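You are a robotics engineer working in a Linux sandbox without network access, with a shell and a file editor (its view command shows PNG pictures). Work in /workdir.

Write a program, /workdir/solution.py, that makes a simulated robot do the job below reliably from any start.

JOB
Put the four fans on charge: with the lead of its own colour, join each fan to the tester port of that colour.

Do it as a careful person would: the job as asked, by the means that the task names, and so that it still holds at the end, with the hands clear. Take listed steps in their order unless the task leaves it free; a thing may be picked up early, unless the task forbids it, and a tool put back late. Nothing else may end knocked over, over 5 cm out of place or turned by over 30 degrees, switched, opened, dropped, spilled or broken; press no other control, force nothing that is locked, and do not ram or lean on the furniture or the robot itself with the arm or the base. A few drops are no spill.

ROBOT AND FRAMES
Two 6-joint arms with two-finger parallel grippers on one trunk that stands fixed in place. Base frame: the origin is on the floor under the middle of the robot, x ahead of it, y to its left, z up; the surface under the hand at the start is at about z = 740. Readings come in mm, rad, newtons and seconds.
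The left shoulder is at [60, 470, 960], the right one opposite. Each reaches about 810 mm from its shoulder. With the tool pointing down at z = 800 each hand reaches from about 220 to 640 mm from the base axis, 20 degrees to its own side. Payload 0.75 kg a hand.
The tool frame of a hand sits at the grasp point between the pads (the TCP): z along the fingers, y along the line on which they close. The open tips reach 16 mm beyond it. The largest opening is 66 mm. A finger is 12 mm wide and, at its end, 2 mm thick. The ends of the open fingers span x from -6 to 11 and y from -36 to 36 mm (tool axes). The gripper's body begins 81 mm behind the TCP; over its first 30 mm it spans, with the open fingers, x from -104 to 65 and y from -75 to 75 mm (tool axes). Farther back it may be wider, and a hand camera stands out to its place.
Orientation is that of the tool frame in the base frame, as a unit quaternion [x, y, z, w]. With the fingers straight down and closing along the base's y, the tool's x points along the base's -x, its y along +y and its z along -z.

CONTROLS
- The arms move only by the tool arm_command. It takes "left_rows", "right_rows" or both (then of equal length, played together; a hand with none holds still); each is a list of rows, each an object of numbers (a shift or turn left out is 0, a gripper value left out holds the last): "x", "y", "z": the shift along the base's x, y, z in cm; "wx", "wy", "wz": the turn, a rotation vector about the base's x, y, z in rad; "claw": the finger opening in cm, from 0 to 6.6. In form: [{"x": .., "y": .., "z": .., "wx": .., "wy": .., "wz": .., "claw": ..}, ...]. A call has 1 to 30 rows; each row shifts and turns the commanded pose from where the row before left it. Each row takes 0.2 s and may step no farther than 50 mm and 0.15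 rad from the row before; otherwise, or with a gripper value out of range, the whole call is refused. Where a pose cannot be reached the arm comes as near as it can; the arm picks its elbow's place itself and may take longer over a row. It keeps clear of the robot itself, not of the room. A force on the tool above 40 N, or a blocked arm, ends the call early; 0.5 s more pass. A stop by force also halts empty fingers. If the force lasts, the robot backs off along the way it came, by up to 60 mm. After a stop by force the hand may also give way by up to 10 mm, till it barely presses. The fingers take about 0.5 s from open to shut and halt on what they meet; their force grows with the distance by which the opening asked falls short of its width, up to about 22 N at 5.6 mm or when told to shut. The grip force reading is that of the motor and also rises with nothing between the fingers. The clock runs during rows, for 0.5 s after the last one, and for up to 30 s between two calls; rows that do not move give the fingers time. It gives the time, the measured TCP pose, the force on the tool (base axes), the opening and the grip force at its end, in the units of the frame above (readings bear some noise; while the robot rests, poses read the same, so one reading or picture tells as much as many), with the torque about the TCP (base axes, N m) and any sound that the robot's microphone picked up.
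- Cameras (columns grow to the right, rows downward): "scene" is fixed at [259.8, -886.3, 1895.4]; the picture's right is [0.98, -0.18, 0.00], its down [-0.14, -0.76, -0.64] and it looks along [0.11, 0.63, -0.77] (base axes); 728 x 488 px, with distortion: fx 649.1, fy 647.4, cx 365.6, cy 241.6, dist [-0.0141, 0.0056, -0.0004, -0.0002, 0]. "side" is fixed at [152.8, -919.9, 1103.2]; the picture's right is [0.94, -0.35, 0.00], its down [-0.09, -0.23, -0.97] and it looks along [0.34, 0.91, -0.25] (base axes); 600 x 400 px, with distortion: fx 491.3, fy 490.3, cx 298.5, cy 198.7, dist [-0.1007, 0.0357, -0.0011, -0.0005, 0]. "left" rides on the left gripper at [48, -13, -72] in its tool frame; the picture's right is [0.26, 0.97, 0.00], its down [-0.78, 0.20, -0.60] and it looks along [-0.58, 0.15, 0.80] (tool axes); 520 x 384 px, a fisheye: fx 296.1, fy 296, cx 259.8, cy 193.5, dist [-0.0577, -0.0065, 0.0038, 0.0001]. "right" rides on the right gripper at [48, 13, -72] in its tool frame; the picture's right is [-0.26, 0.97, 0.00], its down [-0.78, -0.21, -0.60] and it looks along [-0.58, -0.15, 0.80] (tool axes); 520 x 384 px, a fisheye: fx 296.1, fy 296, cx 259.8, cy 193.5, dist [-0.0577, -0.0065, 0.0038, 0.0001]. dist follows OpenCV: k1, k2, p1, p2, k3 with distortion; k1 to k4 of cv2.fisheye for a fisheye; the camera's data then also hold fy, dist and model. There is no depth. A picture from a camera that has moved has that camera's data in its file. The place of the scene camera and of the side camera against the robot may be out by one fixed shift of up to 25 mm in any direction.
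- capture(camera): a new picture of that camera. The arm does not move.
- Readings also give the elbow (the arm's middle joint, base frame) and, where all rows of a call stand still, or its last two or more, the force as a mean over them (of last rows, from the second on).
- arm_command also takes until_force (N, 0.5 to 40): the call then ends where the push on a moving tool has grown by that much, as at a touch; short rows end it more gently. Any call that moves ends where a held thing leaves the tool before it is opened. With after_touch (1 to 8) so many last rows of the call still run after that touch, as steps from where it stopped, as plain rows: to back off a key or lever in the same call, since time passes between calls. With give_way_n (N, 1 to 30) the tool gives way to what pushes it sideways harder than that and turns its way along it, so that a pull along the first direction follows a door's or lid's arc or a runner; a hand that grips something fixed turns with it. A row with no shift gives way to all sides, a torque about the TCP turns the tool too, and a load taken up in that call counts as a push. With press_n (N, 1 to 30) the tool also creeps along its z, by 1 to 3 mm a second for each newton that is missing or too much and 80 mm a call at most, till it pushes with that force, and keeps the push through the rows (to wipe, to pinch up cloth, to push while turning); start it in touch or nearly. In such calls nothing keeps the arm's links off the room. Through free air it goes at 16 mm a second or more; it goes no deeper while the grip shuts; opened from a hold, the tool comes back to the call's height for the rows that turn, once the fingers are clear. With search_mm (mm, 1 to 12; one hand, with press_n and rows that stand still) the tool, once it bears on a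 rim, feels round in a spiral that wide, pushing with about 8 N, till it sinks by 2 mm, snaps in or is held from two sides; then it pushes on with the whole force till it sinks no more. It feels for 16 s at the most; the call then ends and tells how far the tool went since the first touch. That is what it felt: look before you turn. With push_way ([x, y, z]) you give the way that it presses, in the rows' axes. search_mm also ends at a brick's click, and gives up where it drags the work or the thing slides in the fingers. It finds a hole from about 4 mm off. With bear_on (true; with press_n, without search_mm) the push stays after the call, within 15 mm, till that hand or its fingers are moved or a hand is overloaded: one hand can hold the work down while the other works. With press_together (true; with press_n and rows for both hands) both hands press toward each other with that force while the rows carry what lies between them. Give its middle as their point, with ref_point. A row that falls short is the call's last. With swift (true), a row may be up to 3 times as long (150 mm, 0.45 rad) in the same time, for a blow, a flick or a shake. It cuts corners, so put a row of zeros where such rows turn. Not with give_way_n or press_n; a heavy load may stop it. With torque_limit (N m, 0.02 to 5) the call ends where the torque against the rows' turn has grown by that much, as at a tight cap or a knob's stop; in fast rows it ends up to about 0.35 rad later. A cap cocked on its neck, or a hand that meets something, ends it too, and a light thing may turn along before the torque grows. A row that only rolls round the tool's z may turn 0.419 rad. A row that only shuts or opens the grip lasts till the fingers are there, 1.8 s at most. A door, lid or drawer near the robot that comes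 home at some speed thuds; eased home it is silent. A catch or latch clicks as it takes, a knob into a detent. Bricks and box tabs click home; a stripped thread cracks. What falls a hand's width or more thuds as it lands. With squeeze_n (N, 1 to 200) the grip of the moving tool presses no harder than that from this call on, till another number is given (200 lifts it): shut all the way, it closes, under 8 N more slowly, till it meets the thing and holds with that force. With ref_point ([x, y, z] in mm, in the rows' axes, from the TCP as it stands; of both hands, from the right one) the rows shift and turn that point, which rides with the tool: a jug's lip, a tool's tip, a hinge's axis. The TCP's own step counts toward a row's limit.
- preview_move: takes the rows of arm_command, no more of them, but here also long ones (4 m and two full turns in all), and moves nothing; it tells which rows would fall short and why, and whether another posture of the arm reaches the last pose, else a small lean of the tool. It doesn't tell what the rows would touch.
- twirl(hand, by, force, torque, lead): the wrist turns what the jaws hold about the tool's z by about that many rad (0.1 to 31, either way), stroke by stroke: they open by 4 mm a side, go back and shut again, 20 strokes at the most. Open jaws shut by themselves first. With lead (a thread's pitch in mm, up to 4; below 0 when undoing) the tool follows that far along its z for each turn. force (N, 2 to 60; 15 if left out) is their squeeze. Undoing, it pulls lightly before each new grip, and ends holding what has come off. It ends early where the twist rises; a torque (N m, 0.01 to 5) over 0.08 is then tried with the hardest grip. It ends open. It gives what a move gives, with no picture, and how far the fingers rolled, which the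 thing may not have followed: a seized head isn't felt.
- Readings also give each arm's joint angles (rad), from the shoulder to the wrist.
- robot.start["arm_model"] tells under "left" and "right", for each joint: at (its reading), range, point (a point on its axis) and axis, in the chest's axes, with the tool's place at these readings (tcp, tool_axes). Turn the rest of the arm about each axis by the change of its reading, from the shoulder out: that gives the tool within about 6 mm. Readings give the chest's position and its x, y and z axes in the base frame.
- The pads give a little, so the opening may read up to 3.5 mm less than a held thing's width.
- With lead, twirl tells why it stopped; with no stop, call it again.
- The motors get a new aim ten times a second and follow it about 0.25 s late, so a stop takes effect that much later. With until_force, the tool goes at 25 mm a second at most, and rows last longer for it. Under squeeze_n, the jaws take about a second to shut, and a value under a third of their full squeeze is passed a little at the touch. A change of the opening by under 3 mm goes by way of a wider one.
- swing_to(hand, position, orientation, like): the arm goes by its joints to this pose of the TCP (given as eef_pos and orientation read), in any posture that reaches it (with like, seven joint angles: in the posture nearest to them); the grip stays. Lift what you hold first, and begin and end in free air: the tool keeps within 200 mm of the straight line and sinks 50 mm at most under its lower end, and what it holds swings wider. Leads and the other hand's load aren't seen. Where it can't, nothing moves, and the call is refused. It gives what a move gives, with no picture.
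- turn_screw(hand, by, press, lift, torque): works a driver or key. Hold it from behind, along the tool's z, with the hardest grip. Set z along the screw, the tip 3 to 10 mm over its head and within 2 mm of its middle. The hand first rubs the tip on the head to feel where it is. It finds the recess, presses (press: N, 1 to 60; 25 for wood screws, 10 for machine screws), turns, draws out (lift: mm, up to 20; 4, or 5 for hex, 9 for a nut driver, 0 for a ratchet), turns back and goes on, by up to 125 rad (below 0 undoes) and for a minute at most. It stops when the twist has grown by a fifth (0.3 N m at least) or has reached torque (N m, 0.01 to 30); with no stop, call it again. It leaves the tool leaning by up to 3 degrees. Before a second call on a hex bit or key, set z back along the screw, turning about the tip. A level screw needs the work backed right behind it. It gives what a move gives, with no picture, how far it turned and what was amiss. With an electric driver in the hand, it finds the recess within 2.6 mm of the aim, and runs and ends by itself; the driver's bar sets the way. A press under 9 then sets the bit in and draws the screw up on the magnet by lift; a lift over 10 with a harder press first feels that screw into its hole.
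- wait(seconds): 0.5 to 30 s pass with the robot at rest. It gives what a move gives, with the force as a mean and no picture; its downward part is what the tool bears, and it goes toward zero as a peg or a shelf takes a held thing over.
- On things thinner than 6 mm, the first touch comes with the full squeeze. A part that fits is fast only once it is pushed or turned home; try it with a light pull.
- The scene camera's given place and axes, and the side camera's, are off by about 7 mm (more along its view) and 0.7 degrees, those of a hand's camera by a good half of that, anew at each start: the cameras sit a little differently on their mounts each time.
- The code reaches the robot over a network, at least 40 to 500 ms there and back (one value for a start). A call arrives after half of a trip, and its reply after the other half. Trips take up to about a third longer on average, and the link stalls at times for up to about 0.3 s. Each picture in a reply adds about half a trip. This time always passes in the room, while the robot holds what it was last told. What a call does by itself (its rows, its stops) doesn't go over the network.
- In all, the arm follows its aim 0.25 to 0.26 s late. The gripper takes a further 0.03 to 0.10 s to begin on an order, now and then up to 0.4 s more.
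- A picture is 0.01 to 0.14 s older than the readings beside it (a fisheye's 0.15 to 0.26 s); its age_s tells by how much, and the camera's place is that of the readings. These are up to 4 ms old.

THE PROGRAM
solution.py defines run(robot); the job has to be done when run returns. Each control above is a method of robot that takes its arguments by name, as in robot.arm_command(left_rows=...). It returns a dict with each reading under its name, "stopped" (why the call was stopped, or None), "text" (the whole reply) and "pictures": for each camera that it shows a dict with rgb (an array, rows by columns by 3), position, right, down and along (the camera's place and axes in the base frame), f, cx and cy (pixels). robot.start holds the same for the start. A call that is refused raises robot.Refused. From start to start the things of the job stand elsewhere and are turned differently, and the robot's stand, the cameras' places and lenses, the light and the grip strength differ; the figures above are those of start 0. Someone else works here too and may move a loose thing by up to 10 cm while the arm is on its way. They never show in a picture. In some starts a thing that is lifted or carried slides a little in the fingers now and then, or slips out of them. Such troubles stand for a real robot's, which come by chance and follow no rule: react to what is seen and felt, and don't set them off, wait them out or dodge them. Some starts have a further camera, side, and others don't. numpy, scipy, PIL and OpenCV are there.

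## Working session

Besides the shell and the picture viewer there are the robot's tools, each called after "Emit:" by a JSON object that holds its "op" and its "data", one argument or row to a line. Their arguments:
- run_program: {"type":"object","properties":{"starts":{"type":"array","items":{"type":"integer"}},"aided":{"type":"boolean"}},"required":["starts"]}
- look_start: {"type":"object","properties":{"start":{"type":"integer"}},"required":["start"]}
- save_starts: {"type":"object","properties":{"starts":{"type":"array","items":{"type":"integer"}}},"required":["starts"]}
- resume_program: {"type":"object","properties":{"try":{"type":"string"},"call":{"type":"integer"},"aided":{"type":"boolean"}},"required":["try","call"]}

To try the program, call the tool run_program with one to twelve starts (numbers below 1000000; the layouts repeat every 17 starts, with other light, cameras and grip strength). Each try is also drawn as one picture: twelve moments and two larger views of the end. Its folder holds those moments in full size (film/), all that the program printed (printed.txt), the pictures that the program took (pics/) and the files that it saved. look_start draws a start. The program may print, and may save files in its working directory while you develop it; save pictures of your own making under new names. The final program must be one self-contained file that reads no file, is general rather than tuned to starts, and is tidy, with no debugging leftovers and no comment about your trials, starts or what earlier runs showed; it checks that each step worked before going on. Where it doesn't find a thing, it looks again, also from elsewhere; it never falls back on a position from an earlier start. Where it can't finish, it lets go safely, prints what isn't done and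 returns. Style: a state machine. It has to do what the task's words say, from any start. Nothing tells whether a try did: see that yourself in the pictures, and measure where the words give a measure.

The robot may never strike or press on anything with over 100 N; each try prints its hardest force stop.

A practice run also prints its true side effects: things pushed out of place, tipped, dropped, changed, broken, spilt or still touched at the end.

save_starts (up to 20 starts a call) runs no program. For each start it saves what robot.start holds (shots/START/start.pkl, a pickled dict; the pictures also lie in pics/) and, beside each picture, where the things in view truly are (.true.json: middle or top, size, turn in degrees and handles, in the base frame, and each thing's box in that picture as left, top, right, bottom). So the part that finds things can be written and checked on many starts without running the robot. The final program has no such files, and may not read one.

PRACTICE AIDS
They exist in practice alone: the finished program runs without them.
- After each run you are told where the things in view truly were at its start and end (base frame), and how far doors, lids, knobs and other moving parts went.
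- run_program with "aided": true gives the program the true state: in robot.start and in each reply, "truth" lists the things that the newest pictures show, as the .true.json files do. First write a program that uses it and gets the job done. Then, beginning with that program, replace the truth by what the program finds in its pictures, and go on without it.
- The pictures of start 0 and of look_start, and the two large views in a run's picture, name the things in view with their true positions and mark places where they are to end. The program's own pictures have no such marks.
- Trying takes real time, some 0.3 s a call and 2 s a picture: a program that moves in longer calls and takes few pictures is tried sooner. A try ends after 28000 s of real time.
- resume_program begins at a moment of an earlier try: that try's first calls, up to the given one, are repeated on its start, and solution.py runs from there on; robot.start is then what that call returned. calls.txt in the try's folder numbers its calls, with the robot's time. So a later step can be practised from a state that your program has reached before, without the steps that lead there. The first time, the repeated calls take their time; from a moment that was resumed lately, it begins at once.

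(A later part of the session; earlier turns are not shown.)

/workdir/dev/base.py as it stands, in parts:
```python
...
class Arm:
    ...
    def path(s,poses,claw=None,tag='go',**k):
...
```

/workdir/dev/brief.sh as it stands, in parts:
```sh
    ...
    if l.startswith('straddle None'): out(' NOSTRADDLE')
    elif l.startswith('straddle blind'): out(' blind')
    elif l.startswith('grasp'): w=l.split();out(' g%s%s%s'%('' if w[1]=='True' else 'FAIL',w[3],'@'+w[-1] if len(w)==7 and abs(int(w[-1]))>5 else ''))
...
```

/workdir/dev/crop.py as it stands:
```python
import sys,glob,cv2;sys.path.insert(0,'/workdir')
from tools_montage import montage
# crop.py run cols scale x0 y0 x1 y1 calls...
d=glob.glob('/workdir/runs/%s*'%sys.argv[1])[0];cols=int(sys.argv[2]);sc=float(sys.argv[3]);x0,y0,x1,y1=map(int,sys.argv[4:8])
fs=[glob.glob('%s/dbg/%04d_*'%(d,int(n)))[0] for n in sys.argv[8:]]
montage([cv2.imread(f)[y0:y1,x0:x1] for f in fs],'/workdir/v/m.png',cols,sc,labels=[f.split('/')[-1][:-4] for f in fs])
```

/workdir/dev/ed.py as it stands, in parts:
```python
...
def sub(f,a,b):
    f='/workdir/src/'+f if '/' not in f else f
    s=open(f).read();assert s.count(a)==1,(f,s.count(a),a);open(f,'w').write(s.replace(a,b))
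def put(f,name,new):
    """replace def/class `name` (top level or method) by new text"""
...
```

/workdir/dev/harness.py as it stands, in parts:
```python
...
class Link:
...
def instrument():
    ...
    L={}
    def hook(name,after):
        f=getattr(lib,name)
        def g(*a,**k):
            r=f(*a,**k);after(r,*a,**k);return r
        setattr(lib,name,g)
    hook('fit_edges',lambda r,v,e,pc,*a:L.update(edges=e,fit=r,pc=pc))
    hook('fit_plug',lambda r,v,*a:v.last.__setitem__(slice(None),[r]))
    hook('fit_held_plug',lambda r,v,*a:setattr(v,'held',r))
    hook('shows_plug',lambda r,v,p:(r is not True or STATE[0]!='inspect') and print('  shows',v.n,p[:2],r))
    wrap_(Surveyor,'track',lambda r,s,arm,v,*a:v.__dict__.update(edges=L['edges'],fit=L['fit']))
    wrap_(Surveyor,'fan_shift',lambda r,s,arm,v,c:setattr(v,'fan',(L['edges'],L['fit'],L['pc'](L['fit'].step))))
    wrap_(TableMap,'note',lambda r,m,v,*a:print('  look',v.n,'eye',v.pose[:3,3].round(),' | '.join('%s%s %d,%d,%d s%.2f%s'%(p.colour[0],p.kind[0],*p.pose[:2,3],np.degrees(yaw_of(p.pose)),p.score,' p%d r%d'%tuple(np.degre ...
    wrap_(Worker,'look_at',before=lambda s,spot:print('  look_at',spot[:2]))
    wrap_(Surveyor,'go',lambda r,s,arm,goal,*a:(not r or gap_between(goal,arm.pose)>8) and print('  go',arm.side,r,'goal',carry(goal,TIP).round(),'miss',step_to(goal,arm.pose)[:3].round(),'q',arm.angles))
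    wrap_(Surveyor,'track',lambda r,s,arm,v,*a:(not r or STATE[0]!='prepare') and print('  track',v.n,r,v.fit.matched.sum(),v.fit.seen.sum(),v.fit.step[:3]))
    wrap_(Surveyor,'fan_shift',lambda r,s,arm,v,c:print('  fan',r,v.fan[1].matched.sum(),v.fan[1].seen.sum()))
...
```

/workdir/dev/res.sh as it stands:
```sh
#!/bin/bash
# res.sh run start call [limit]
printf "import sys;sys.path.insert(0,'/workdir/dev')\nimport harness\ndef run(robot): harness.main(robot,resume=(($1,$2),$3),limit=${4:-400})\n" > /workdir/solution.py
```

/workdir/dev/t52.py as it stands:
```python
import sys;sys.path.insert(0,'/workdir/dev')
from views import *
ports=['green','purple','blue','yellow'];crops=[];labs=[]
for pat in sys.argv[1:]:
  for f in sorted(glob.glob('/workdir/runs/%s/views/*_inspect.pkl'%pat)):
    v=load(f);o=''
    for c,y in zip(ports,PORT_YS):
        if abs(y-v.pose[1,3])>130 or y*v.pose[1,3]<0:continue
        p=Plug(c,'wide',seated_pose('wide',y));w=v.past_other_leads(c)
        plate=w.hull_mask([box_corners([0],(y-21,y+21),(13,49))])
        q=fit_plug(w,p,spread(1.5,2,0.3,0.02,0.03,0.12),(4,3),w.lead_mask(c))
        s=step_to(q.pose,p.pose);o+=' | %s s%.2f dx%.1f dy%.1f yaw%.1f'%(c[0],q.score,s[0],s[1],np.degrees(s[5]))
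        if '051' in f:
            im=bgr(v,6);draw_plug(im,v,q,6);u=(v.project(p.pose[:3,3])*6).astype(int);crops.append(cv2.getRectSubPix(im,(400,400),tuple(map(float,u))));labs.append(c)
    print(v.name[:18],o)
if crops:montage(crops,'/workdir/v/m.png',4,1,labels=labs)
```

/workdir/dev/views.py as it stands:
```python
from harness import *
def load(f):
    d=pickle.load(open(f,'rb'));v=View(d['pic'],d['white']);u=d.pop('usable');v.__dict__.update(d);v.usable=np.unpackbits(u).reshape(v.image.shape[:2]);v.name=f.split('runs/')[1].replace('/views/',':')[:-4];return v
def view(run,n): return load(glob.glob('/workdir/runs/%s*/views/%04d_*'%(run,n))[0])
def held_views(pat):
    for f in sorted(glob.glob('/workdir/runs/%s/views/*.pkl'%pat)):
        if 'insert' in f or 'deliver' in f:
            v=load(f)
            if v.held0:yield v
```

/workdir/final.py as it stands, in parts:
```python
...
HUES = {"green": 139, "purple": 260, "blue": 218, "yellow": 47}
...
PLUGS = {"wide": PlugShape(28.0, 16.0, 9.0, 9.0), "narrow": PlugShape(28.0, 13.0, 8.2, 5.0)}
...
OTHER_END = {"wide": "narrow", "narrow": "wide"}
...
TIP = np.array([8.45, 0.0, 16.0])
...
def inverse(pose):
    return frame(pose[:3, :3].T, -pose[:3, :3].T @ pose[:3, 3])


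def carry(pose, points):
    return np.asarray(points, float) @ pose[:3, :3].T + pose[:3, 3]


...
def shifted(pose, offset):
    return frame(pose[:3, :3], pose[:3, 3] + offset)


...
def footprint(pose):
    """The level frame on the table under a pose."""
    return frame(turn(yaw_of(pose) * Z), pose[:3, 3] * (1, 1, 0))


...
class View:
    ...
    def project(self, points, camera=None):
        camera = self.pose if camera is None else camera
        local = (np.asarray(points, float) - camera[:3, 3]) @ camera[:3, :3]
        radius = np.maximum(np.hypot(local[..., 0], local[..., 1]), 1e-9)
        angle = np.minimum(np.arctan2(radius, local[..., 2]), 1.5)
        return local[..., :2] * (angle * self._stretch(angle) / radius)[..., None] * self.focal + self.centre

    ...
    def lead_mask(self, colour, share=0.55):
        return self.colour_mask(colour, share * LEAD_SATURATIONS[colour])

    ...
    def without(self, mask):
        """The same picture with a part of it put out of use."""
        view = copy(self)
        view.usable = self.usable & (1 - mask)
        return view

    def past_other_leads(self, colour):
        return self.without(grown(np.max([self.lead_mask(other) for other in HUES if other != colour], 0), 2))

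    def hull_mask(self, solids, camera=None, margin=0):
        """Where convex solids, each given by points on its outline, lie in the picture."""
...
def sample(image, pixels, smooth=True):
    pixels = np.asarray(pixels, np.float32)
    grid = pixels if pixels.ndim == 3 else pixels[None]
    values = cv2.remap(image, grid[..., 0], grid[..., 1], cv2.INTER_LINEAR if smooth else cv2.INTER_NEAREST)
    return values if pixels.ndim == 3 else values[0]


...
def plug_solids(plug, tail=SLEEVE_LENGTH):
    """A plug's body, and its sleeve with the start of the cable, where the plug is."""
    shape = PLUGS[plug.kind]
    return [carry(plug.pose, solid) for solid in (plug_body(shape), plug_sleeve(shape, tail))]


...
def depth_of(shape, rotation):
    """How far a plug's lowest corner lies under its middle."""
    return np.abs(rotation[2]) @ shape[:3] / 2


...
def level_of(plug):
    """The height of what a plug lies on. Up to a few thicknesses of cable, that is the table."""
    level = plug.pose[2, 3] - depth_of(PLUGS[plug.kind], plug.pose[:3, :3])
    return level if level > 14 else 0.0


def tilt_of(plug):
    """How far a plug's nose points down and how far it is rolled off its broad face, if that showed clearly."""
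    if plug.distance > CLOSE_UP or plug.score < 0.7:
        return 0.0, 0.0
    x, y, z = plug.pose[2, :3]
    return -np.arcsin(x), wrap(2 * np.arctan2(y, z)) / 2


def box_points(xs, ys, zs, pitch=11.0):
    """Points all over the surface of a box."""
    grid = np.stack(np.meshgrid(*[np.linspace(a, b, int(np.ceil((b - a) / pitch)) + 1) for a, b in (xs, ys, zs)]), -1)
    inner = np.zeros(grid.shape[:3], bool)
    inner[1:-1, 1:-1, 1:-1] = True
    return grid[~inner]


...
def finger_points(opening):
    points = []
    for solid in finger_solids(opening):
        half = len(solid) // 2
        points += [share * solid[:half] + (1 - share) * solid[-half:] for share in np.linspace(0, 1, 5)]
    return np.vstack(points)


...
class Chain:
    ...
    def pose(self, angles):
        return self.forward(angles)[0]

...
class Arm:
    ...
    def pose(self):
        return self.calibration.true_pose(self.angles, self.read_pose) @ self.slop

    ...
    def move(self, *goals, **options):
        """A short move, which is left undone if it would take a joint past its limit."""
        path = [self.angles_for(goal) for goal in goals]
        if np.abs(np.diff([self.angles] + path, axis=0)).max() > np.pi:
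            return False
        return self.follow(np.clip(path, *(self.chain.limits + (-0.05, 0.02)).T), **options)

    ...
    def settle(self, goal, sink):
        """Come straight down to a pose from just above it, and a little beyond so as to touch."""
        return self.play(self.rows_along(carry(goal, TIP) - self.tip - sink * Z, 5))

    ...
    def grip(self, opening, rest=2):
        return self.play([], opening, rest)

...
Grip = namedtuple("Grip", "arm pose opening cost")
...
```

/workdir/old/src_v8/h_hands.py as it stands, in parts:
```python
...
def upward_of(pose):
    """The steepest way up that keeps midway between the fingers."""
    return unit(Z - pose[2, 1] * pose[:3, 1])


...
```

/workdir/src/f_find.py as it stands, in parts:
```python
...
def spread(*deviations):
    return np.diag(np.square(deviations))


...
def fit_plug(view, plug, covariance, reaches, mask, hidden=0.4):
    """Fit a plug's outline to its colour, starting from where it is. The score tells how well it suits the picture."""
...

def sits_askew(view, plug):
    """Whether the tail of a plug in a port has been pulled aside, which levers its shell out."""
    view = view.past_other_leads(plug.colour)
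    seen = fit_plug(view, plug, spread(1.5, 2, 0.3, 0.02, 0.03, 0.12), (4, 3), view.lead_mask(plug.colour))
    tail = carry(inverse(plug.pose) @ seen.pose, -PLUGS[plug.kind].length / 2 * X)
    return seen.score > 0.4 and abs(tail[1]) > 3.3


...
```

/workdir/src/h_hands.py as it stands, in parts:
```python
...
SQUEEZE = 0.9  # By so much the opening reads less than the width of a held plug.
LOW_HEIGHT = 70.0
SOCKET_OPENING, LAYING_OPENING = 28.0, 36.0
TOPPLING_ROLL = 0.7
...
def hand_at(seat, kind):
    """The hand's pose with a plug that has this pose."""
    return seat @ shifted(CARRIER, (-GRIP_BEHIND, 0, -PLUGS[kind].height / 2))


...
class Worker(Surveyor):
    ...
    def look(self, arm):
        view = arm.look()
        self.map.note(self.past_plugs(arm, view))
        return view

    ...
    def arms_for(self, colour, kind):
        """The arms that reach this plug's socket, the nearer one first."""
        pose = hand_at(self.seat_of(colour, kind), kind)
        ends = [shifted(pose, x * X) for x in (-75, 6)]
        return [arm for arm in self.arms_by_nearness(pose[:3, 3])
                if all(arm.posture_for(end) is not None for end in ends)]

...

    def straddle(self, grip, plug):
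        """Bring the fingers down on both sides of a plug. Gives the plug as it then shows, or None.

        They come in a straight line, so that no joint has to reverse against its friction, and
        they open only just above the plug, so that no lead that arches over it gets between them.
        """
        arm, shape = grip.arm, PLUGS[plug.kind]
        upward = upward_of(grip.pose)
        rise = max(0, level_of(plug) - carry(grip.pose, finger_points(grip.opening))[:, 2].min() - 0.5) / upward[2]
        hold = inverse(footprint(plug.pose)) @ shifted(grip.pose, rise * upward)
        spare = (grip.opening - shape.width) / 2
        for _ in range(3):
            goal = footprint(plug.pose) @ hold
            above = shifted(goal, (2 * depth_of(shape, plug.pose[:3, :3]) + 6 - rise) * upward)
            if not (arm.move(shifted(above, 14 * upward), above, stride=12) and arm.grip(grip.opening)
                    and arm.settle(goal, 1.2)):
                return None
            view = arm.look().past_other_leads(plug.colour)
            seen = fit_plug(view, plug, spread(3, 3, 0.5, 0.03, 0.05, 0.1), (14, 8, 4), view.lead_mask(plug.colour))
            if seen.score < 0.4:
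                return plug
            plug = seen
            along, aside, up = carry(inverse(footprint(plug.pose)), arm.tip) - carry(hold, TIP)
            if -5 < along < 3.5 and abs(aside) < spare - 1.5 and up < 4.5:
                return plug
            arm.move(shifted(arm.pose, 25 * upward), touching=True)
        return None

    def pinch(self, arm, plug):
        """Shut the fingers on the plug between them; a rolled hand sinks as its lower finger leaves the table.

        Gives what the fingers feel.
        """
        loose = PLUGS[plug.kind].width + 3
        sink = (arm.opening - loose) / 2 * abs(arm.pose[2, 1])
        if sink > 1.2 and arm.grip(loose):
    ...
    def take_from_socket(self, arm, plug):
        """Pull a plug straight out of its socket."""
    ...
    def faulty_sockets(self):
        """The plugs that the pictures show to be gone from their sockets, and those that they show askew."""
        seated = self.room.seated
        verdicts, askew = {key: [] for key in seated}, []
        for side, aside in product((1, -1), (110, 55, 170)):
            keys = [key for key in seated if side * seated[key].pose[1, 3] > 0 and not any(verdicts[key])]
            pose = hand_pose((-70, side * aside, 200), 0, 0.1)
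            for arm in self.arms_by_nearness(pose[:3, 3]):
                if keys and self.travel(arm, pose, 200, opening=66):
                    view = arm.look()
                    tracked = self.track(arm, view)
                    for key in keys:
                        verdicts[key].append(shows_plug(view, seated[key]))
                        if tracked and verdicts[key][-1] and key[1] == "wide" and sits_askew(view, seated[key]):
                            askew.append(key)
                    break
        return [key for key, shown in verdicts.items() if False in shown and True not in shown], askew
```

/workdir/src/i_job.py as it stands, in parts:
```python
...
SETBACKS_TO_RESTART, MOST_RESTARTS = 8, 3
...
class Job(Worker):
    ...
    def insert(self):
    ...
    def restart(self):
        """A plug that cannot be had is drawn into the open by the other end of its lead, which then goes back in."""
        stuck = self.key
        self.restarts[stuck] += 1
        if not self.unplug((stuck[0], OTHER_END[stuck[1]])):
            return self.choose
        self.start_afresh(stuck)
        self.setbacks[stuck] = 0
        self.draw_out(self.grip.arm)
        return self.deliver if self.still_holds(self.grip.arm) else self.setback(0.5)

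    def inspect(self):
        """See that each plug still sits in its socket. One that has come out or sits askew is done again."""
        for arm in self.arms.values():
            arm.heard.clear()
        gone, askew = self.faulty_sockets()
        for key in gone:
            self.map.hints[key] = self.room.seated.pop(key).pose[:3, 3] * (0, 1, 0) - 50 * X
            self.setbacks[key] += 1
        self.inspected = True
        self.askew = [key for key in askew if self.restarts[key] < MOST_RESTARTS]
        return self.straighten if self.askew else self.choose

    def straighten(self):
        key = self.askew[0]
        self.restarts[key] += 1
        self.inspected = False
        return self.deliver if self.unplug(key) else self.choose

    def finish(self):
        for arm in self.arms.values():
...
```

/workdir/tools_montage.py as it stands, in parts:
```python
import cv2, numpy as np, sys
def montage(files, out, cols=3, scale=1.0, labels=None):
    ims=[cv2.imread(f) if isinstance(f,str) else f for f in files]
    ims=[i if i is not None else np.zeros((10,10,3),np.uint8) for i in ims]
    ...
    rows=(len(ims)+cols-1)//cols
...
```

View /workdir/v/m.png

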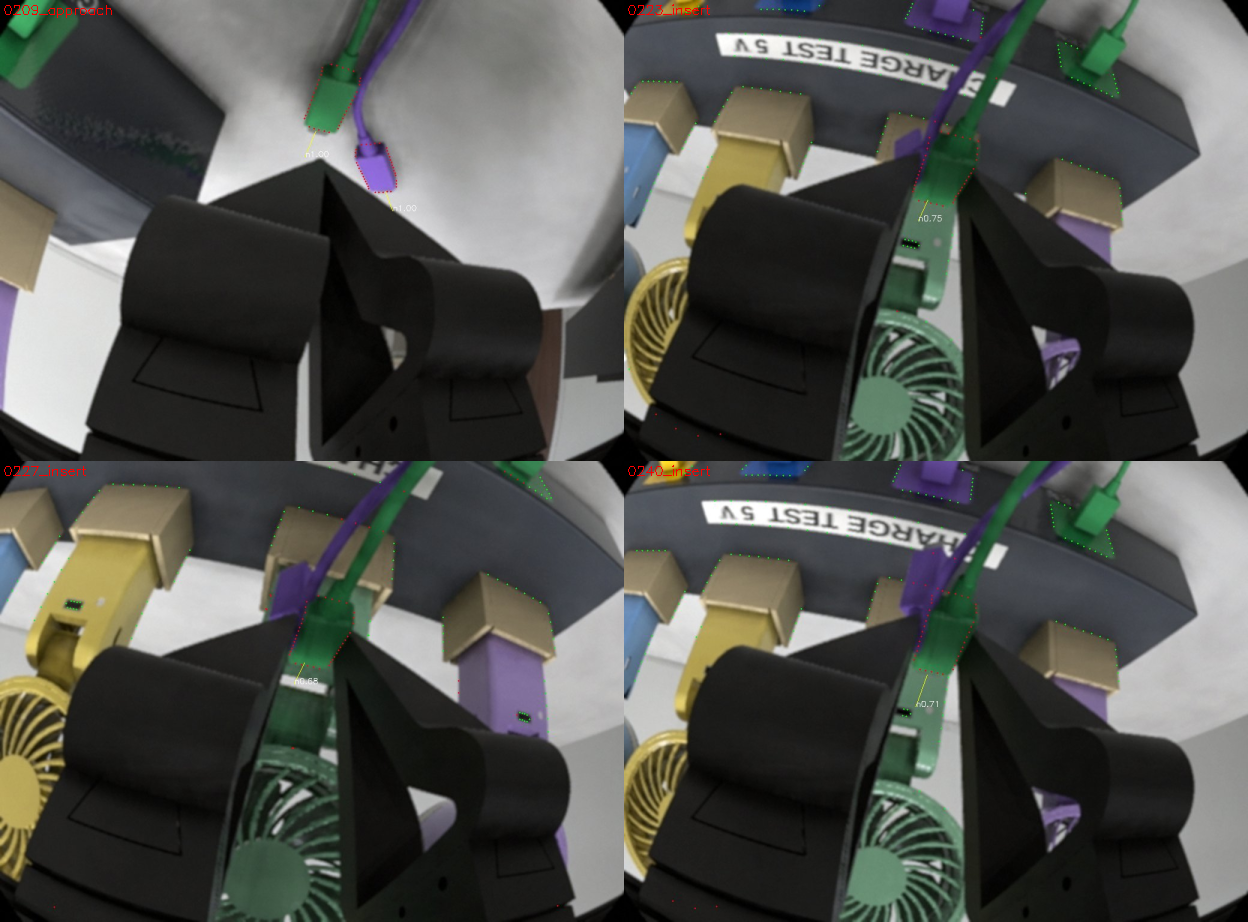

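```bash
cd /workdir; bash dev/brief.sh 053_start143 | cut -c1-900; ls runs/053_start143/dbg | awk '$0>"0715"' | tr '\n' ' '; python3 dev/t52.py '053_*' | awk '{print}' | cut -c1-120 | head -60
```

```text
#### 053_start143
goFAIL[-100, -60, 150]......
57 gw(0.0) A57[gw 126,355,3 y-4]. pick62[128,355,2 y-4 s0.94 del l] g15.1 IN
94 pw(0.0) A94[pw 35,412,4 y-34]. pick99[36,411,7 y-34 s0.89 del l] g14.9 IN
135 yw(0.0) A135[yw -41,-245,5 y28]. pick140[-38,-243,3 y30 s0.97 del r] g14.7 IN
172 bw(0.0) A172[bw 126,-288,4 y-5]. pick175[127,-287,2 y-5 s1.00 rel r] g14.7 relocate186 handy[-110,-125 y68]
195 bw(0.5). A200[bw -112,-123,5 y71]. pick206[-113,-119,9 y64 p22 r-29 s0.89 rel l] g16.9 relocate217 wringFAIL handy[-110,-50 y68]
226 bw(1.0).. A232[bw -81,-69,4 y117]. pick237[-85,-68,7 y114 p6 r89 s0.92 del l] g7.9 A250[bw -85,-68,8 y114 p4 r90]. pick252[-84,-71,7 y110 p6 r90 s0.89 rel l] g7.6 relocate263 goFAIL[-186, 294, 22] wringFAIL handy[-110,0 y90]
272 bw(1.7). A275[bw -103,-18,10 y111 p8 r66].. pick283[-104,-18,8 y112 p2 r91 s0.77 del l] g7.8 A296[bw -104,-17,7 y112 p2 r91]. pick310[-102,-17,7 y112 p3 r90 s0.92 rel l] g7.7 relocate320 wring
337 bw(2.4).... A353[bw -186,298,8 y102 p0 r88]. pick358[-185,298,7 y102 p0 r92 s0.89 del l] g8.2 A371[bw -186,299,7 y102 p0 r91]. pick374[-188,299,6 y112 p1 r90 s0.92 rel l] g7.8@11 relocate387 wring
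404 bw(3.1)... A413[bn -185,372,9 y105 p-1 r-74].. shows:bnT pick419[-185,372,9 y105 p-1 r-74 s0.74 rel l] blind g7.8@11 draw_out relocate434 wring
451 bw(3.6). A454[bw -33,377,4 y33]. pick457[-30,378,4 y34 s1.00 del l] g15.0 IN.
491 yn(0.0) A491[yn -52,-132,4 y-41]. free494[-50,-133,3 y-40 s1.00 fre l] drag[-108, -228].
507 yn(0.5) A507[yn -78,-199,4 y-54]. pick512[-77,-199,2 y-55 s1.00 del l] g12.0 IN
545 bn(0.0) A545[bn -43,256,4 y80]. pick548[-45,254,5 y79 s0.93 del l] g11.7 IN
580 pn(0.0) A580[pn 3,266,6 y30 p-9 r-14]. pick585[-4,265,6 y22 s0.80 rel l] g12.0@-11 relocate596 handy[-35,325 y68].
608 pn(0.5) A608[pn -35,324,14 y54 p23 r-4]. pick615[-34,324,8 y56 p1 r-32 s0.83 del l] g12.1@-27 IN
663 gn(0.0) A663[gn 8,243,4 y69].. pick669[8,243,7 y69 s0.96 rel l] g12.1 relocate679 handy[-110,275 y68].
691 gn(0.5) A691[gn -111,268,4 y73]. pick694[-110,267,4 y73 s1.00 del l] g11.8 IN inspect724 shows:gwT shows:pwT shows:ywT shows:bwT straighten730 !738:pop gFAIL0.1 unplugFAIL inspect743 shows:gwT shows:pwF shows:pwF shows:pwF shows:ywT shows:bwT
755 pw(1.0). A758[pw -12,46,5 y-10].. shows:pwT pick764[-12,46,5 y-10 s0.88 del l] !766:STOP NOSTRADDLE
770 pw(2.0).. A776[pw -17,43,10 y-3 p24 r4].. pick782[-18,45,8 y4 p23 r9 s0.50 del l] blind g15.0 MISS NOTRACK NOTRACK NOTRACK relocate847 handy[-135,50 y-112]
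858 pw(3.5). A861[pw -131,33,4 y-72]. pick864[-130,33,4 y-71 s1.00 del l] g15.0 gomiss[8, 2, 3] IN inspect897 shows:gwT shows:pwT shows:ywT shows:bwT finish903
END seated 8 calls 907 t 1485.1 {('blue', 'wide'): 3.6, ('yellow', 'narrow'): 0.5, ('purple', 'narrow'): 0.5, ('green', 'narrow'): 0.5, ('purple', 'wide'): 3.5}
0727_inspect.jpg 0730_inspect.jpg 0734_straighten.jpg 0746_inspect.jpg 0749_inspect.jpg 0752_inspect.jpg 0755_inspect.jpg 0758_find.jpg 0761_approach.jpg 0763_approach.jpg 0773_find.jpg 0776_find.jpg 0779_approach.jpg 0781_approach.jpg 0787_pick.jpg 0795_insert.jpg 0799_insert.jpg 0818_insert.jpg 0822_insert.jpg 0828_insert.jpg 0832_insert.jpg 0838_insert.jpg 0842_insert.jpg 0861_find.jpg 0864_approach.jpg 0870_pick.jpg 0879_insert.jpg 0884_insert.jpg 0900_inspect.jpg 0903_inspect.jpg 053_start136:0385_  | g s0.54 dx-0.5 dy-0.3 yaw-1.5 | p s0.38 dx0.7 dy0.3 yaw1.9
053_start136:0390_  | b s0.50 dx0.2 dy-0.2 yaw-0.7 | y s0.59 dx1.9 dy0.2 yaw1.4
053_start137:0457_  | g s0.51 dx-0.1 dy-0.6 yaw0.2 | p s0.32 dx1.2 dy-0.7 yaw4.1
053_start137:0462_  | b s0.50 dx-0.2 dy-0.2 yaw1.5 | y s0.60 dx0.6 dy0.3 yaw0.5
053_start138:0499_  | g s0.51 dx0.2 dy-0.7 yaw-2.0 | p s0.28 dx-0.1 dy1.1 yaw-0.6
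053_start138:0504_  | b s0.42 dx-0.1 dy1.5 yaw-1.7 | y s0.59 dx1.3 dy0.0 yaw0.3
053_start139:0671_  | g s0.46 dx0.0 dy0.2 yaw3.2 | p s0.26 dx-0.0 dy0.2 yaw-0.7
053_start139:0676_  | b s0.38 dx0.2 dy1.7 yaw-2.6 | y s0.60 dx0.7 dy0.1 yaw-0.1
053_start140:0485_  | g s0.53 dx1.1 dy-0.1 yaw-1.5 | p s0.34 dx1.1 dy-0.5 yaw-1.7
053_start140:0490_  | b s0.42 dx-0.1 dy1.4 yaw-1.9 | y s0.63 dx1.4 dy0.2 yaw-0.2
053_start141:0392_  | g s0.40 dx-0.6 dy0.0 yaw2.7 | p s0.37 dx-0.2 dy-0.1 yaw-2.1
053_start141:0397_  | b s0.34 dx0.3 dy0.1 yaw1.1 | y s0.59 dx1.7 dy0.3 yaw0.6
053_start142:0804_  | g s0.59 dx-0.2 dy0.9 yaw-0.5 | p s0.26 dx1.2 dy0.1 yaw0.9
053_start142:0809_  | b s0.38 dx0.1 dy2.2 yaw0.1 | y s0.62 dx1.7 dy0.3 yaw1.3
053_start143:0727_  | g s0.54 dx0.3 dy-1.1 yaw-3.9 | p s0.69 dx-0.8 dy4.4 yaw-13.1
053_start143:0730_  | b s0.20 dx-0.5 dy2.8 yaw4.2 | y s0.59 dx1.4 dy0.3 yaw-0.1
053_start143:0746_  | g s0.41 dx0.2 dy-0.5 yaw1.6 | p s0.25 dx0.1 dy3.6 yaw-8.5
053_start143:0749_  | g s0.21 dx0.1 dy-0.4 yaw-0.3 | p s0.24 dx1.7 dy1.3 yaw-8.0
053_start143:0752_  | g s0.45 dx0.0 dy-0.0 yaw4.1 | p s0.04 dx-0.2 dy3.2 yaw6.1
053_start143:0755_  | b s0.17 dx0.1 dy1.9 yaw-5.8 | y s0.62 dx1.2 dy0.3 yaw0.1
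053_start143:0900_  | g s0.46 dx-0.0 dy0.4 yaw3.4 | p s0.60 dx0.7 dy0.0 yaw-0.5
053_start143:0903_  | b s0.29 dx0.3 dy-0.2 yaw-0.9 | y s0.60 dx0.5 dy0.1 yaw-0.4
053_start144:0359_  | g s0.63 dx-1.3 dy-0.7 yaw2.2 | p s0.32 dx-0.5 dy-0.0 yaw-2.9
053_start144:0364_  | b s0.19 dx0.2 dy-0.0 yaw0.6 | y s0.57 dx2.3 dy0.2 yaw2.9
053_start147:0463_  | g s0.41 dx0.2 dy0.6 yaw4.4 | p s0.38 dx-0.0 dy-1.5 yaw-0.9
053_start147:0468_  | b s0.69 dx-0.4 dy-0.2 yaw2.2 | y s0.60 dx0.2 dy0.2 yaw0.3
```

```bash
cd /workdir; python3 dev/crop.py 053_start143 2 0.6 0 0 1040 768 727 734 763 900; grep -n "straighten call 730" -A14 runs/053_start143/out.txt | cut -c1-200; sed -n 731,743p runs/053_start143/calls.txt | tr '\n' ';'
```

```text
366:== straighten call 730 t=1247 ('green', 'narrow') sb 0.5 
367-  track 734 True 92 110 [ 0.35 -0.22 -0.03]
368-   !call 738 stopped None heard pop 
369-  grasp False w 0.1 hand roll 0
370-  unplug False [-31.9   42.67  53.78]
371-== choose call 743 t=1264 ('green', 'narrow') sb 0.5 
372-== inspect call 743 t=1264 ('green', 'narrow') sb 0.5 
373-  track 746 True 149 184 [ 0.02 -0.03  0.13]
374-  shows 746 ('green', 'wide') True
375-  shows 746 ('purple', 'wide') False
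376-  track 749 True 150 186 [-0.08 -0.05  0.25]
377-  shows 749 ('purple', 'wide') False
378-  track 752 True 148 169 [-0.14 -0.04  0.29]
379-  shows 752 ('purple', 'wide') False
380-  track 755 True 149 174 [-0.15  0.29  0.15]
731 1248.2 s preview_move;732 1251.6 s arm_command;733 1253.0 s arm_command;734 1253.2 s capture;735 1253.7 s preview_move;736 1256.2 s arm_command;737 1257.4 s arm_command;738 1259.0 s arm_command;739 1260.0 s arm_command;740 1261.0 s arm_command;741 1262.7 s arm_command;742 1263.0 s preview_move;743 1264.4 s arm_command;
```

View /workdir/v/m.png

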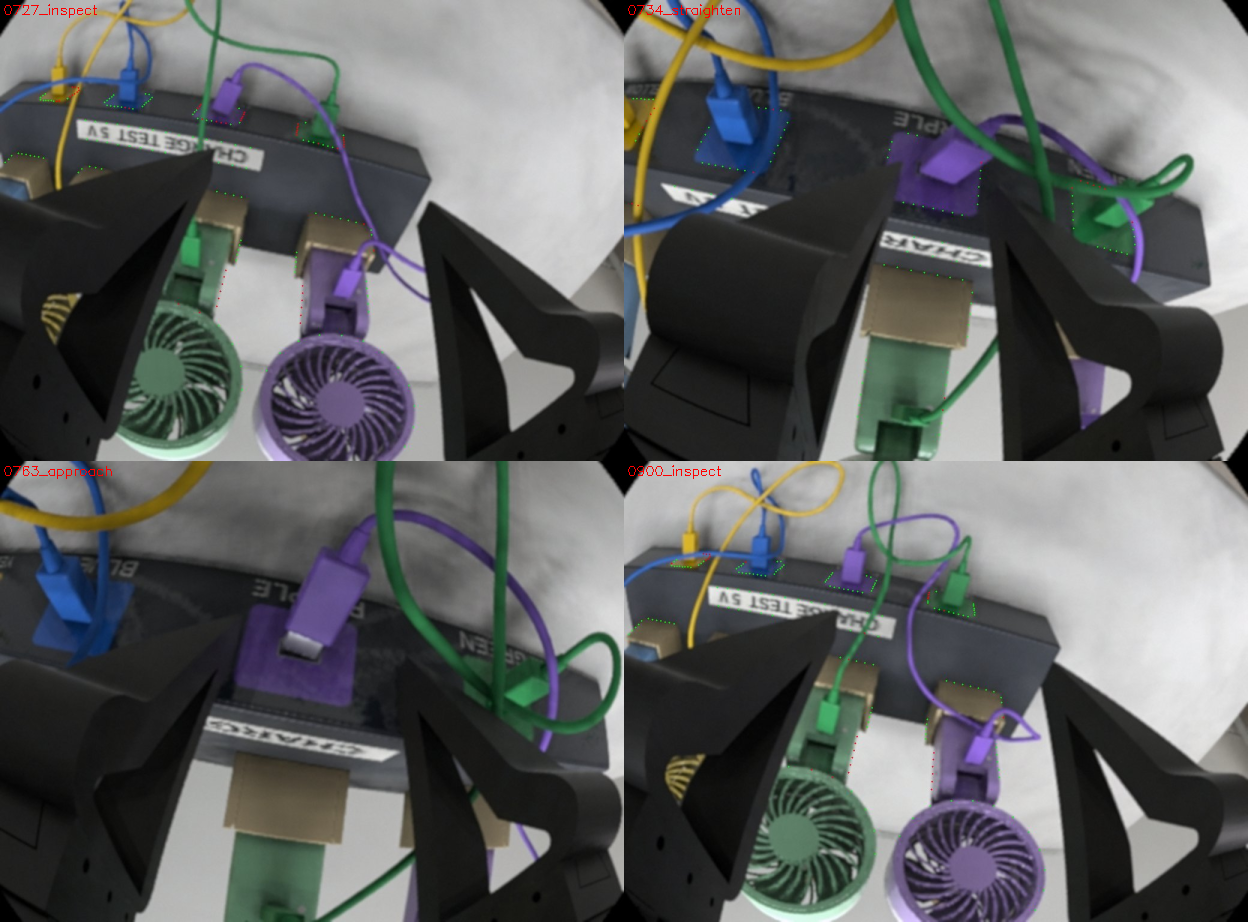

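```bash
cd /workdir; cat > dev/t61.py <<'P'
import sys;sys.path.insert(0,'/workdir/dev')
from lib import *
import os
r=[]
for f in sorted(glob.glob('/workdir/runs/%s/views/*_pick.pkl'%sys.argv[1])):
    d=pickle.load(open(f,'rb'))
    if 'plug' not in d or d['plug'].score<.7: continue
    tool=d['pose']@inverse(d['mount']);p=d['plug']
    if abs(tool[2,1])>.1 or np.abs(tilt_of(p)).max()>.15:continue
    r.append(carry(inverse(footprint(p.pose)),carry(tool,TIP)))
r=np.array(r);print(len(r),r.mean(0),r.std(0));print(np.percentile(r,[2,10,25,50,75,90,98],axis=0))
P
python3 dev/t61.py '053_*'; cat dev/ed.py
```

```text
79 [-2.66  0.13  0.94] [1.61 1.24 0.93]
[[-5.87 -1.79 -0.71]
 [-4.75 -1.36  0.14]
 [-3.97 -0.7   0.58]
 [-2.51  0.03  0.81]
 [-1.59  0.65  1.2 ]
 [-0.59  1.56  1.75]
 [ 0.26  3.26  2.8 ]]
import re
def sub(f,a,b):
    f='/workdir/src/'+f if '/' not in f else f
    s=open(f).read();assert s.count(a)==1,(f,s.count(a),a);open(f,'w').write(s.replace(a,b))
def put(f,name,new):
    """replace def/class `name` (top level or method) by new text"""
    f='/workdir/src/'+f if '/' not in f else f
    s=open(f).read();m=list(re.finditer(r'^( *)(def|class) %s\b'%name,s,re.M));assert len(m)==1,(f,name,len(m));m=m[0];ind=len(m.group(1))
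    e=re.compile(r'\n+(?= {0,%d}[^ \n)\]])'%ind).search(s,m.end());end=e.start() if e else len(s.rstrip('\n'))
    tail=s[end:]
    if not new.strip():tail=tail.lstrip('\n')
    open(f,'w').write(s[:m.start()]+new.strip('\n')+tail)
```

```bash
cd /workdir; cat > /tmp/e1.py <<'P'
import sys;sys.path.insert(0,'/workdir/dev')
from ed import *
put('f_find.py','sits_askew','''
def askew_plug(view, plug):
    """A plug in a port as it shows if its tail has been pulled aside, which levers its shell out; else None."""
    view = view.past_other_leads(plug.colour)
    seen = fit_plug(view, plug, spread(1.5, 2, 0.3, 0.02, 0.03, 0.12), (4, 3), view.lead_mask(plug.colour))
    tail = carry(inverse(plug.pose) @ seen.pose, -PLUGS[plug.kind].length / 2 * X)
    return seen if seen.score > 0.4 and abs(tail[1]) > 3.3 else None


def cables_in_jaws(view, plug, pose, opening):
    """Whether a cable lies between the fingertips of a hand at this pose: to the plug's left, and to its right."""
    points = carry(pose, box_points((-3, 11), (-opening / 2, opening / 2), TIP[[2, 2]], 1.0))
    points[:, 2] = level_of(plug) + 2
    view = view.without(view.hull_mask(plug_solids(plug), margin=3))
    leads = view.usable & np.max([view.lead_mask(colour) for colour in HUES], 0)
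    asides = carry(inverse(footprint(plug.pose)), points[sample(leads, view.project(points), smooth=False) > 0])[:, 1]
    return np.array([np.count_nonzero(side * asides > 0) > 8 for side in (1, -1)])
''')
put('h_hands.py','straddle','''
    def straddle(self, grip, plug):
        """Bring the fingers down on both sides of a plug. Gives the plug as it then shows, or None.

        They come in a straight line, so that no joint has to reverse against its friction, and
        they open only just above the plug, so that no lead that arches over it gets between them.
        Where a cable lies beside the plug, the finger on that side has to go in between the two.
        """
        arm, shape = grip.arm, PLUGS[plug.kind]
        upward = upward_of(grip.pose)
        rise = max(0, level_of(plug) - carry(grip.pose, finger_points(grip.opening))[:, 2].min() - 0.5) / upward[2]
        centred = inverse(footprint(plug.pose)) @ shifted(grip.pose, rise * upward)
        spares = np.full(2, (grip.opening - shape.width) / 2)  # To the plug's left and to its right.
        for _ in range(3):
            hold = shifted(centred, (spares[0] - spares[1]) / 2 * Y)
            goal = footprint(plug.pose) @ hold
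            above = shifted(goal, (2 * depth_of(shape, plug.pose[:3, :3]) + 6 - rise) * upward)
            if not (arm.move(shifted(above, 14 * upward), above, stride=12) and arm.grip(shape.width + spares.sum())
                    and arm.settle(goal, 1.2)):
                return None
            view = arm.look()
            seen = fit_plug(view.past_other_leads(plug.colour), plug, spread(3, 3, 0.5, 0.03, 0.05, 0.1), (14, 8, 4),
                            view.lead_mask(plug.colour))
            if seen.score < 0.4:
                return plug
            plug = seen
            along, aside, up = carry(inverse(footprint(plug.pose)), arm.tip) - carry(hold, TIP)
            astride = -5 < along < 3.5 and all((-aside, aside) < np.maximum(spares - 1.5, 2)) and up < 4.5
            crowded = cables_in_jaws(view, plug, arm.pose, arm.opening) & (spares > SNUG)
            if astride and not crowded.any():
                return plug
            spares[crowded] = SNUG
            arm.move(shifted(arm.pose, 25 * upward), touching=True)
        return None
''')
sub('h_hands.py','LOW_HEIGHT = 70.0\n','SNUG = 1.5  # The least gap to a plug with which a finger can come down beside it.\nLOW_HEIGHT = 70.0\n')
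sub('h_hands.py','''                        if tracked and verdicts[key][-1] and key[1] == "wide" and sits_askew(view, seated[key]):
                            askew.append(key)
''','''                        if tracked and verdicts[key][-1] and key[1] == "wide":
                            askew += filter(None, [askew_plug(view, seated[key])])
''')
put('i_job.py','unplug','''
    def unplug(self, plug):
        """Take a plug out of its socket and make it the one in hand. Tells whether that worked."""
        arm = next(iter(self.arms_for(*plug[:2])), None)
        if not (arm and self.take_from_socket(arm, plug)):
            return False
        self.key = plug[:2]
        self.plug = plug._replace(pose=shifted(footprint(plug.pose), (-80, arm.sign * 200, 0)))
        self.grip = Grip(arm, hand_at(shifted(self.plug.pose, 5 * Z), plug.kind), LAYING_OPENING, 0)
        return True
''')
sub('i_job.py','self.unplug((stuck[0], OTHER_END[stuck[1]]))','self.unplug(self.room.seated[stuck[0], OTHER_END[stuck[1]]])')
sub('i_job.py','[key for key in askew if self.restarts[key] < MOST_RESTARTS]','[plug for plug in askew if self.restarts[plug[:2]] < MOST_RESTARTS]')
put('i_job.py','straighten','''
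    def straighten(self):
        plug = self.askew[0]
        self.restarts[plug[:2]] += 1
        self.inspected = False
        return self.deliver if self.unplug(plug) else self.choose
''')
sub('/workdir/dev/harness.py',"    hook('fit_held_plug'","    hook('cables_in_jaws',lambda r,v,*a:r.any() and print('  cable',v.n,r))\n    hook('fit_held_plug'")
sub('/workdir/dev/brief.sh',"    elif l.startswith('straddle blind')","    elif l.startswith('cable'): out(' CABLE'+l.split()[1]+'L'*('[ True' in l)+'R'*('True]' in l))\n    elif l.startswith('straddle blind')")
P
python3 /tmp/e1.py; cat > dev/t62.py <<'P'
import sys;sys.path.insert(0,'/workdir/dev')
from views import *
n=0;o=[]
for f in sorted(glob.glob('/workdir/runs/0[45][3-9]*/views/*_pick.pkl')):
    v=load(f)
    if not hasattr(v,'plug') or v.plug.score<.4:continue
    n+=1;r=cables_in_jaws(v,v.plug,v.pose@inverse(v.mount),v.opening)
    if r.any():o.append(v.name[:-5]+'L'*int(r[0])+'R'*int(r[1]))
print(n,len(o),*o)
P
python3 dev/t62.py; bash dev/res.sh 53 142 209
```

```text
345 28 044_start87:0221R 044_start88:0107L 044_start91:0052L 044_start91:0322L 046_start103:0535LR 046_start103:0543LR 046_start108:0229L 046_start92:0236R 046_start92:0244R 046_start92:0251R 046_start92:0529LR 046_start92:0536L 046_start92:0544LR 046_start92:0564LR 046_start92:0571L 046_start92:0579LR 046_start95:0233L 046_start95:0262L 046_start95:0289L 053_start137:0133R 053_start138:0128R 053_start138:0252L 053_start138:0397R 053_start139:0397L 053_start139:0495L 053_start142:0069L 053_start142:0215L 053_start142:0742R
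```

Emit:
{"op": "resume_program", "data": {
  "try": "053_start142",
  "call": 209
}}

```text
start 142: the program ran to its end; ended at 450 s after 161 calls; force stops 0; side effects: none; picture: runs/054_start142/film.png
truly, at the start (base frame, mm): purple lead middle [404.0, 399.0, 742.0]; purple wide plug middle [511.0, 414.0, 744.0], turned -72.0 degrees; purple narrow plug middle [525.0, 368.0, 744.0], turned -72.0 degrees; green lead middle [296.0, 319.0, 742.0]; green wide plug middle [407.0, 370.0, 744.0], turned -77.0 degrees; green narrow plug middle [417.0, 323.0, 744.0], turned -77.0 degrees; yellow lead middle [272.0, -277.0, 742.0]; yellow wide plug middle [370.0, -205.0, 744.0], turned -64.0 degrees; yellow narrow plug middle [389.0, -249.0, 744.0], turned -65.0 degrees; blue lead middle [334.0, -341.0, 742.0]; blue wide plug middle [453.0, -317.0, 744.0], turned -90.0 degrees; blue narrow plug middle [452.0, -365.0, 744.0], turned -90.0 degrees; hand fan middle [455.0, -109.0, 898.0], turned -90.0 degrees; hand fan middle [455.0, -3.0, 898.0], turned -90.0 degrees; hand fan middle [455.0, 209.0, 898.0], turned -90.0 degrees; hand fan middle [455.0, 103.0, 898.0], turned -90.0 degrees
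truly, at the end (base frame, mm): purple lead middle [286.0, 171.0, 809.0]; purple wide plug middle [347.0, 92.0, 771.0], turned -90.0 degrees; purple narrow plug middle [411.0, 209.0, 870.0], turned -89.0 degrees; green lead middle [280.0, 142.0, 809.0]; green wide plug middle [346.0, 175.0, 771.0], turned -88.0 degrees; green narrow plug middle [412.0, 103.0, 871.0], turned -90.0 degrees; yellow lead middle [281.0, -8.0, 807.0]; yellow wide plug middle [347.0, -75.0, 771.0], turned -90.0 degrees; yellow narrow plug middle [411.0, -3.0, 871.0], turned -90.0 degrees; blue lead middle [285.0, -87.0, 791.0]; blue wide plug middle [348.0, 8.0, 771.0], turned -90.0 degrees; blue narrow plug middle [412.0, -109.0, 871.0], turned -90.0 degrees; hand fan middle [455.0, 209.0, 898.0], turned -90.0 degrees
seated 8 t=450 sb=0.5
```

```bash
cd /workdir; bash dev/brief.sh 054_start142 | cut -c1-500; head -8 runs/054_start142/out.txt | cut -c1-200; python3 dev/crop.py 054_start142 2 0.9 250 100 850 500 $(ls runs/054_start142/dbg | grep pick | head -2 | cut -c1-4)
```

```text
#### 054_start142
pick209[-44,225,4 y48 s1.00 del l] CABLE215L g11.7 IN
249 bn(0.0) A249[bn 34,-344,5 y-49]. pick254[36,-346,4 y-48 s1.00 del r] g11.5 IN
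285 yn(0.0) A285[yn 16,-292,4 y-20]. pick288[18,-294,3 y-20 s1.00 del r] g11.9 IN
319 pn(0.0) A319[pn -44,272,3 y84]. A324[pn -51,248,2 y87]. pick327[-51,248,4 y88 s0.88 del l] g12.0 IN inspect358 shows:gwT shows:pwT shows:ywT shows:bwT finish366
END seated 8 calls 370 t 450.3 {('purple', 'narrow'): 0.5}
== pick call 209 t=262 ('green', 'narrow') sb 0.0 gn [-43.8 225.2   4. ] ypr[47.9  0.5  0.5] s1.00 d127 deliver left c0.4
  cable 215 [ True False]
  straddle gn [-43.2 226.1   3.9] ypr[47.8 -0.   0.7] s0.96 d105 tip [-42.18 222.07   3.21] rel [-2.31 -3.49  3.21] F [-3.9  1.3 12.1]
  grasp True w 11.7 hand roll 0
  lifted w 11.9 [ 3.3 -0.   4.3] ypr[0.  0.6 0. ]
== deliver call 228 t=278 ('green', 'narrow') sb 0.0 
== insert call 230 t=284 ('green', 'narrow') sb 0.0 
  track 231 True 157 161 [-0.08 -0.09  0.04]
```

View /workdir/v/m.png

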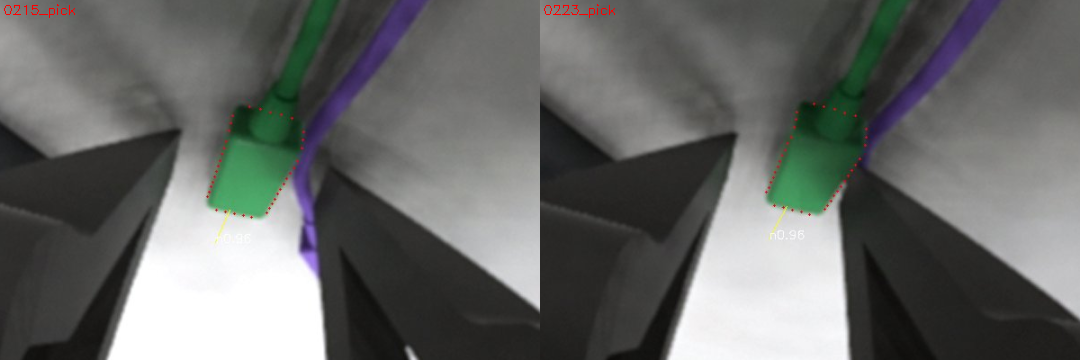

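```bash
cd /workdir; ls runs/053_start143/ck | awk '$0>"0715" && $0<"0745"'; bash dev/res.sh 53 143 724
```

```text
0724.pkl
0730.pkl
0743.pkl
```

Emit:
{"op": "resume_program", "data": {
  "try": "053_start143",
  "call": 724
}}

```text
start 143: the program ran to its end; ended at 3548 s after 1173 calls; force stops 0; side effects: none; picture: runs/055_start143/film.png
truly, at the start (base frame, mm): purple lead middle [338.0, 607.0, 742.0]; purple wide plug middle [450.0, 560.0, 744.0], turned -124.0 degrees; purple narrow plug middle [422.0, 521.0, 744.0], turned -124.0 degrees; green lead middle [419.0, 478.0, 742.0]; green wide plug middle [540.0, 504.0, 744.0], turned -94.0 degrees; green narrow plug middle [535.0, 456.0, 744.0], turned -94.0 degrees; yellow lead middle [279.0, -175.0, 743.0]; yellow wide plug middle [371.0, -95.0, 744.0], turned -60.0 degrees; yellow narrow plug middle [394.0, -137.0, 745.0], turned -60.0 degrees; blue lead middle [417.0, -150.0, 742.0]; blue wide plug middle [538.0, -137.0, 744.0], turned -95.0 degrees; blue narrow plug middle [533.0, -185.0, 744.0], turned -95.0 degrees; hand fan middle [505.0, -9.0, 898.0], turned -90.0 degrees; hand fan middle [505.0, 97.0, 898.0], turned -90.0 degrees; hand fan middle [505.0, 309.0, 898.0], turned -90.0 degrees; hand fan middle [505.0, 203.0, 898.0], turned -90.0 degrees
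truly, at the end (base frame, mm): purple lead middle [398.0, 263.0, 786.0]; purple wide plug middle [398.0, 192.0, 771.0], turned 90.0 degrees; purple narrow plug middle [461.0, 308.0, 870.0], turned -89.0 degrees; green lead middle [366.0, 262.0, 795.0]; green wide plug middle [397.0, 276.0, 771.0], turned -93.0 degrees; green narrow plug middle [461.0, 203.0, 871.0], turned 90.0 degrees; yellow lead middle [359.0, 106.0, 793.0]; yellow wide plug middle [397.0, 25.0, 771.0], turned -90.0 degrees; yellow narrow plug middle [462.0, 97.0, 870.0], turned -90.0 degrees; blue lead middle [377.0, 80.0, 803.0]; blue wide plug middle [397.0, 108.0, 771.0], turned -90.0 degrees; blue narrow plug middle [462.0, -9.0, 871.0], turned 90.0 degrees; hand fan middle [505.0, 309.0, 898.0], turned -90.0 degrees; hand fan middle [505.0, 203.0, 898.0], turned -90.0 degrees
seated 8 t=3548 sb=10.0
```

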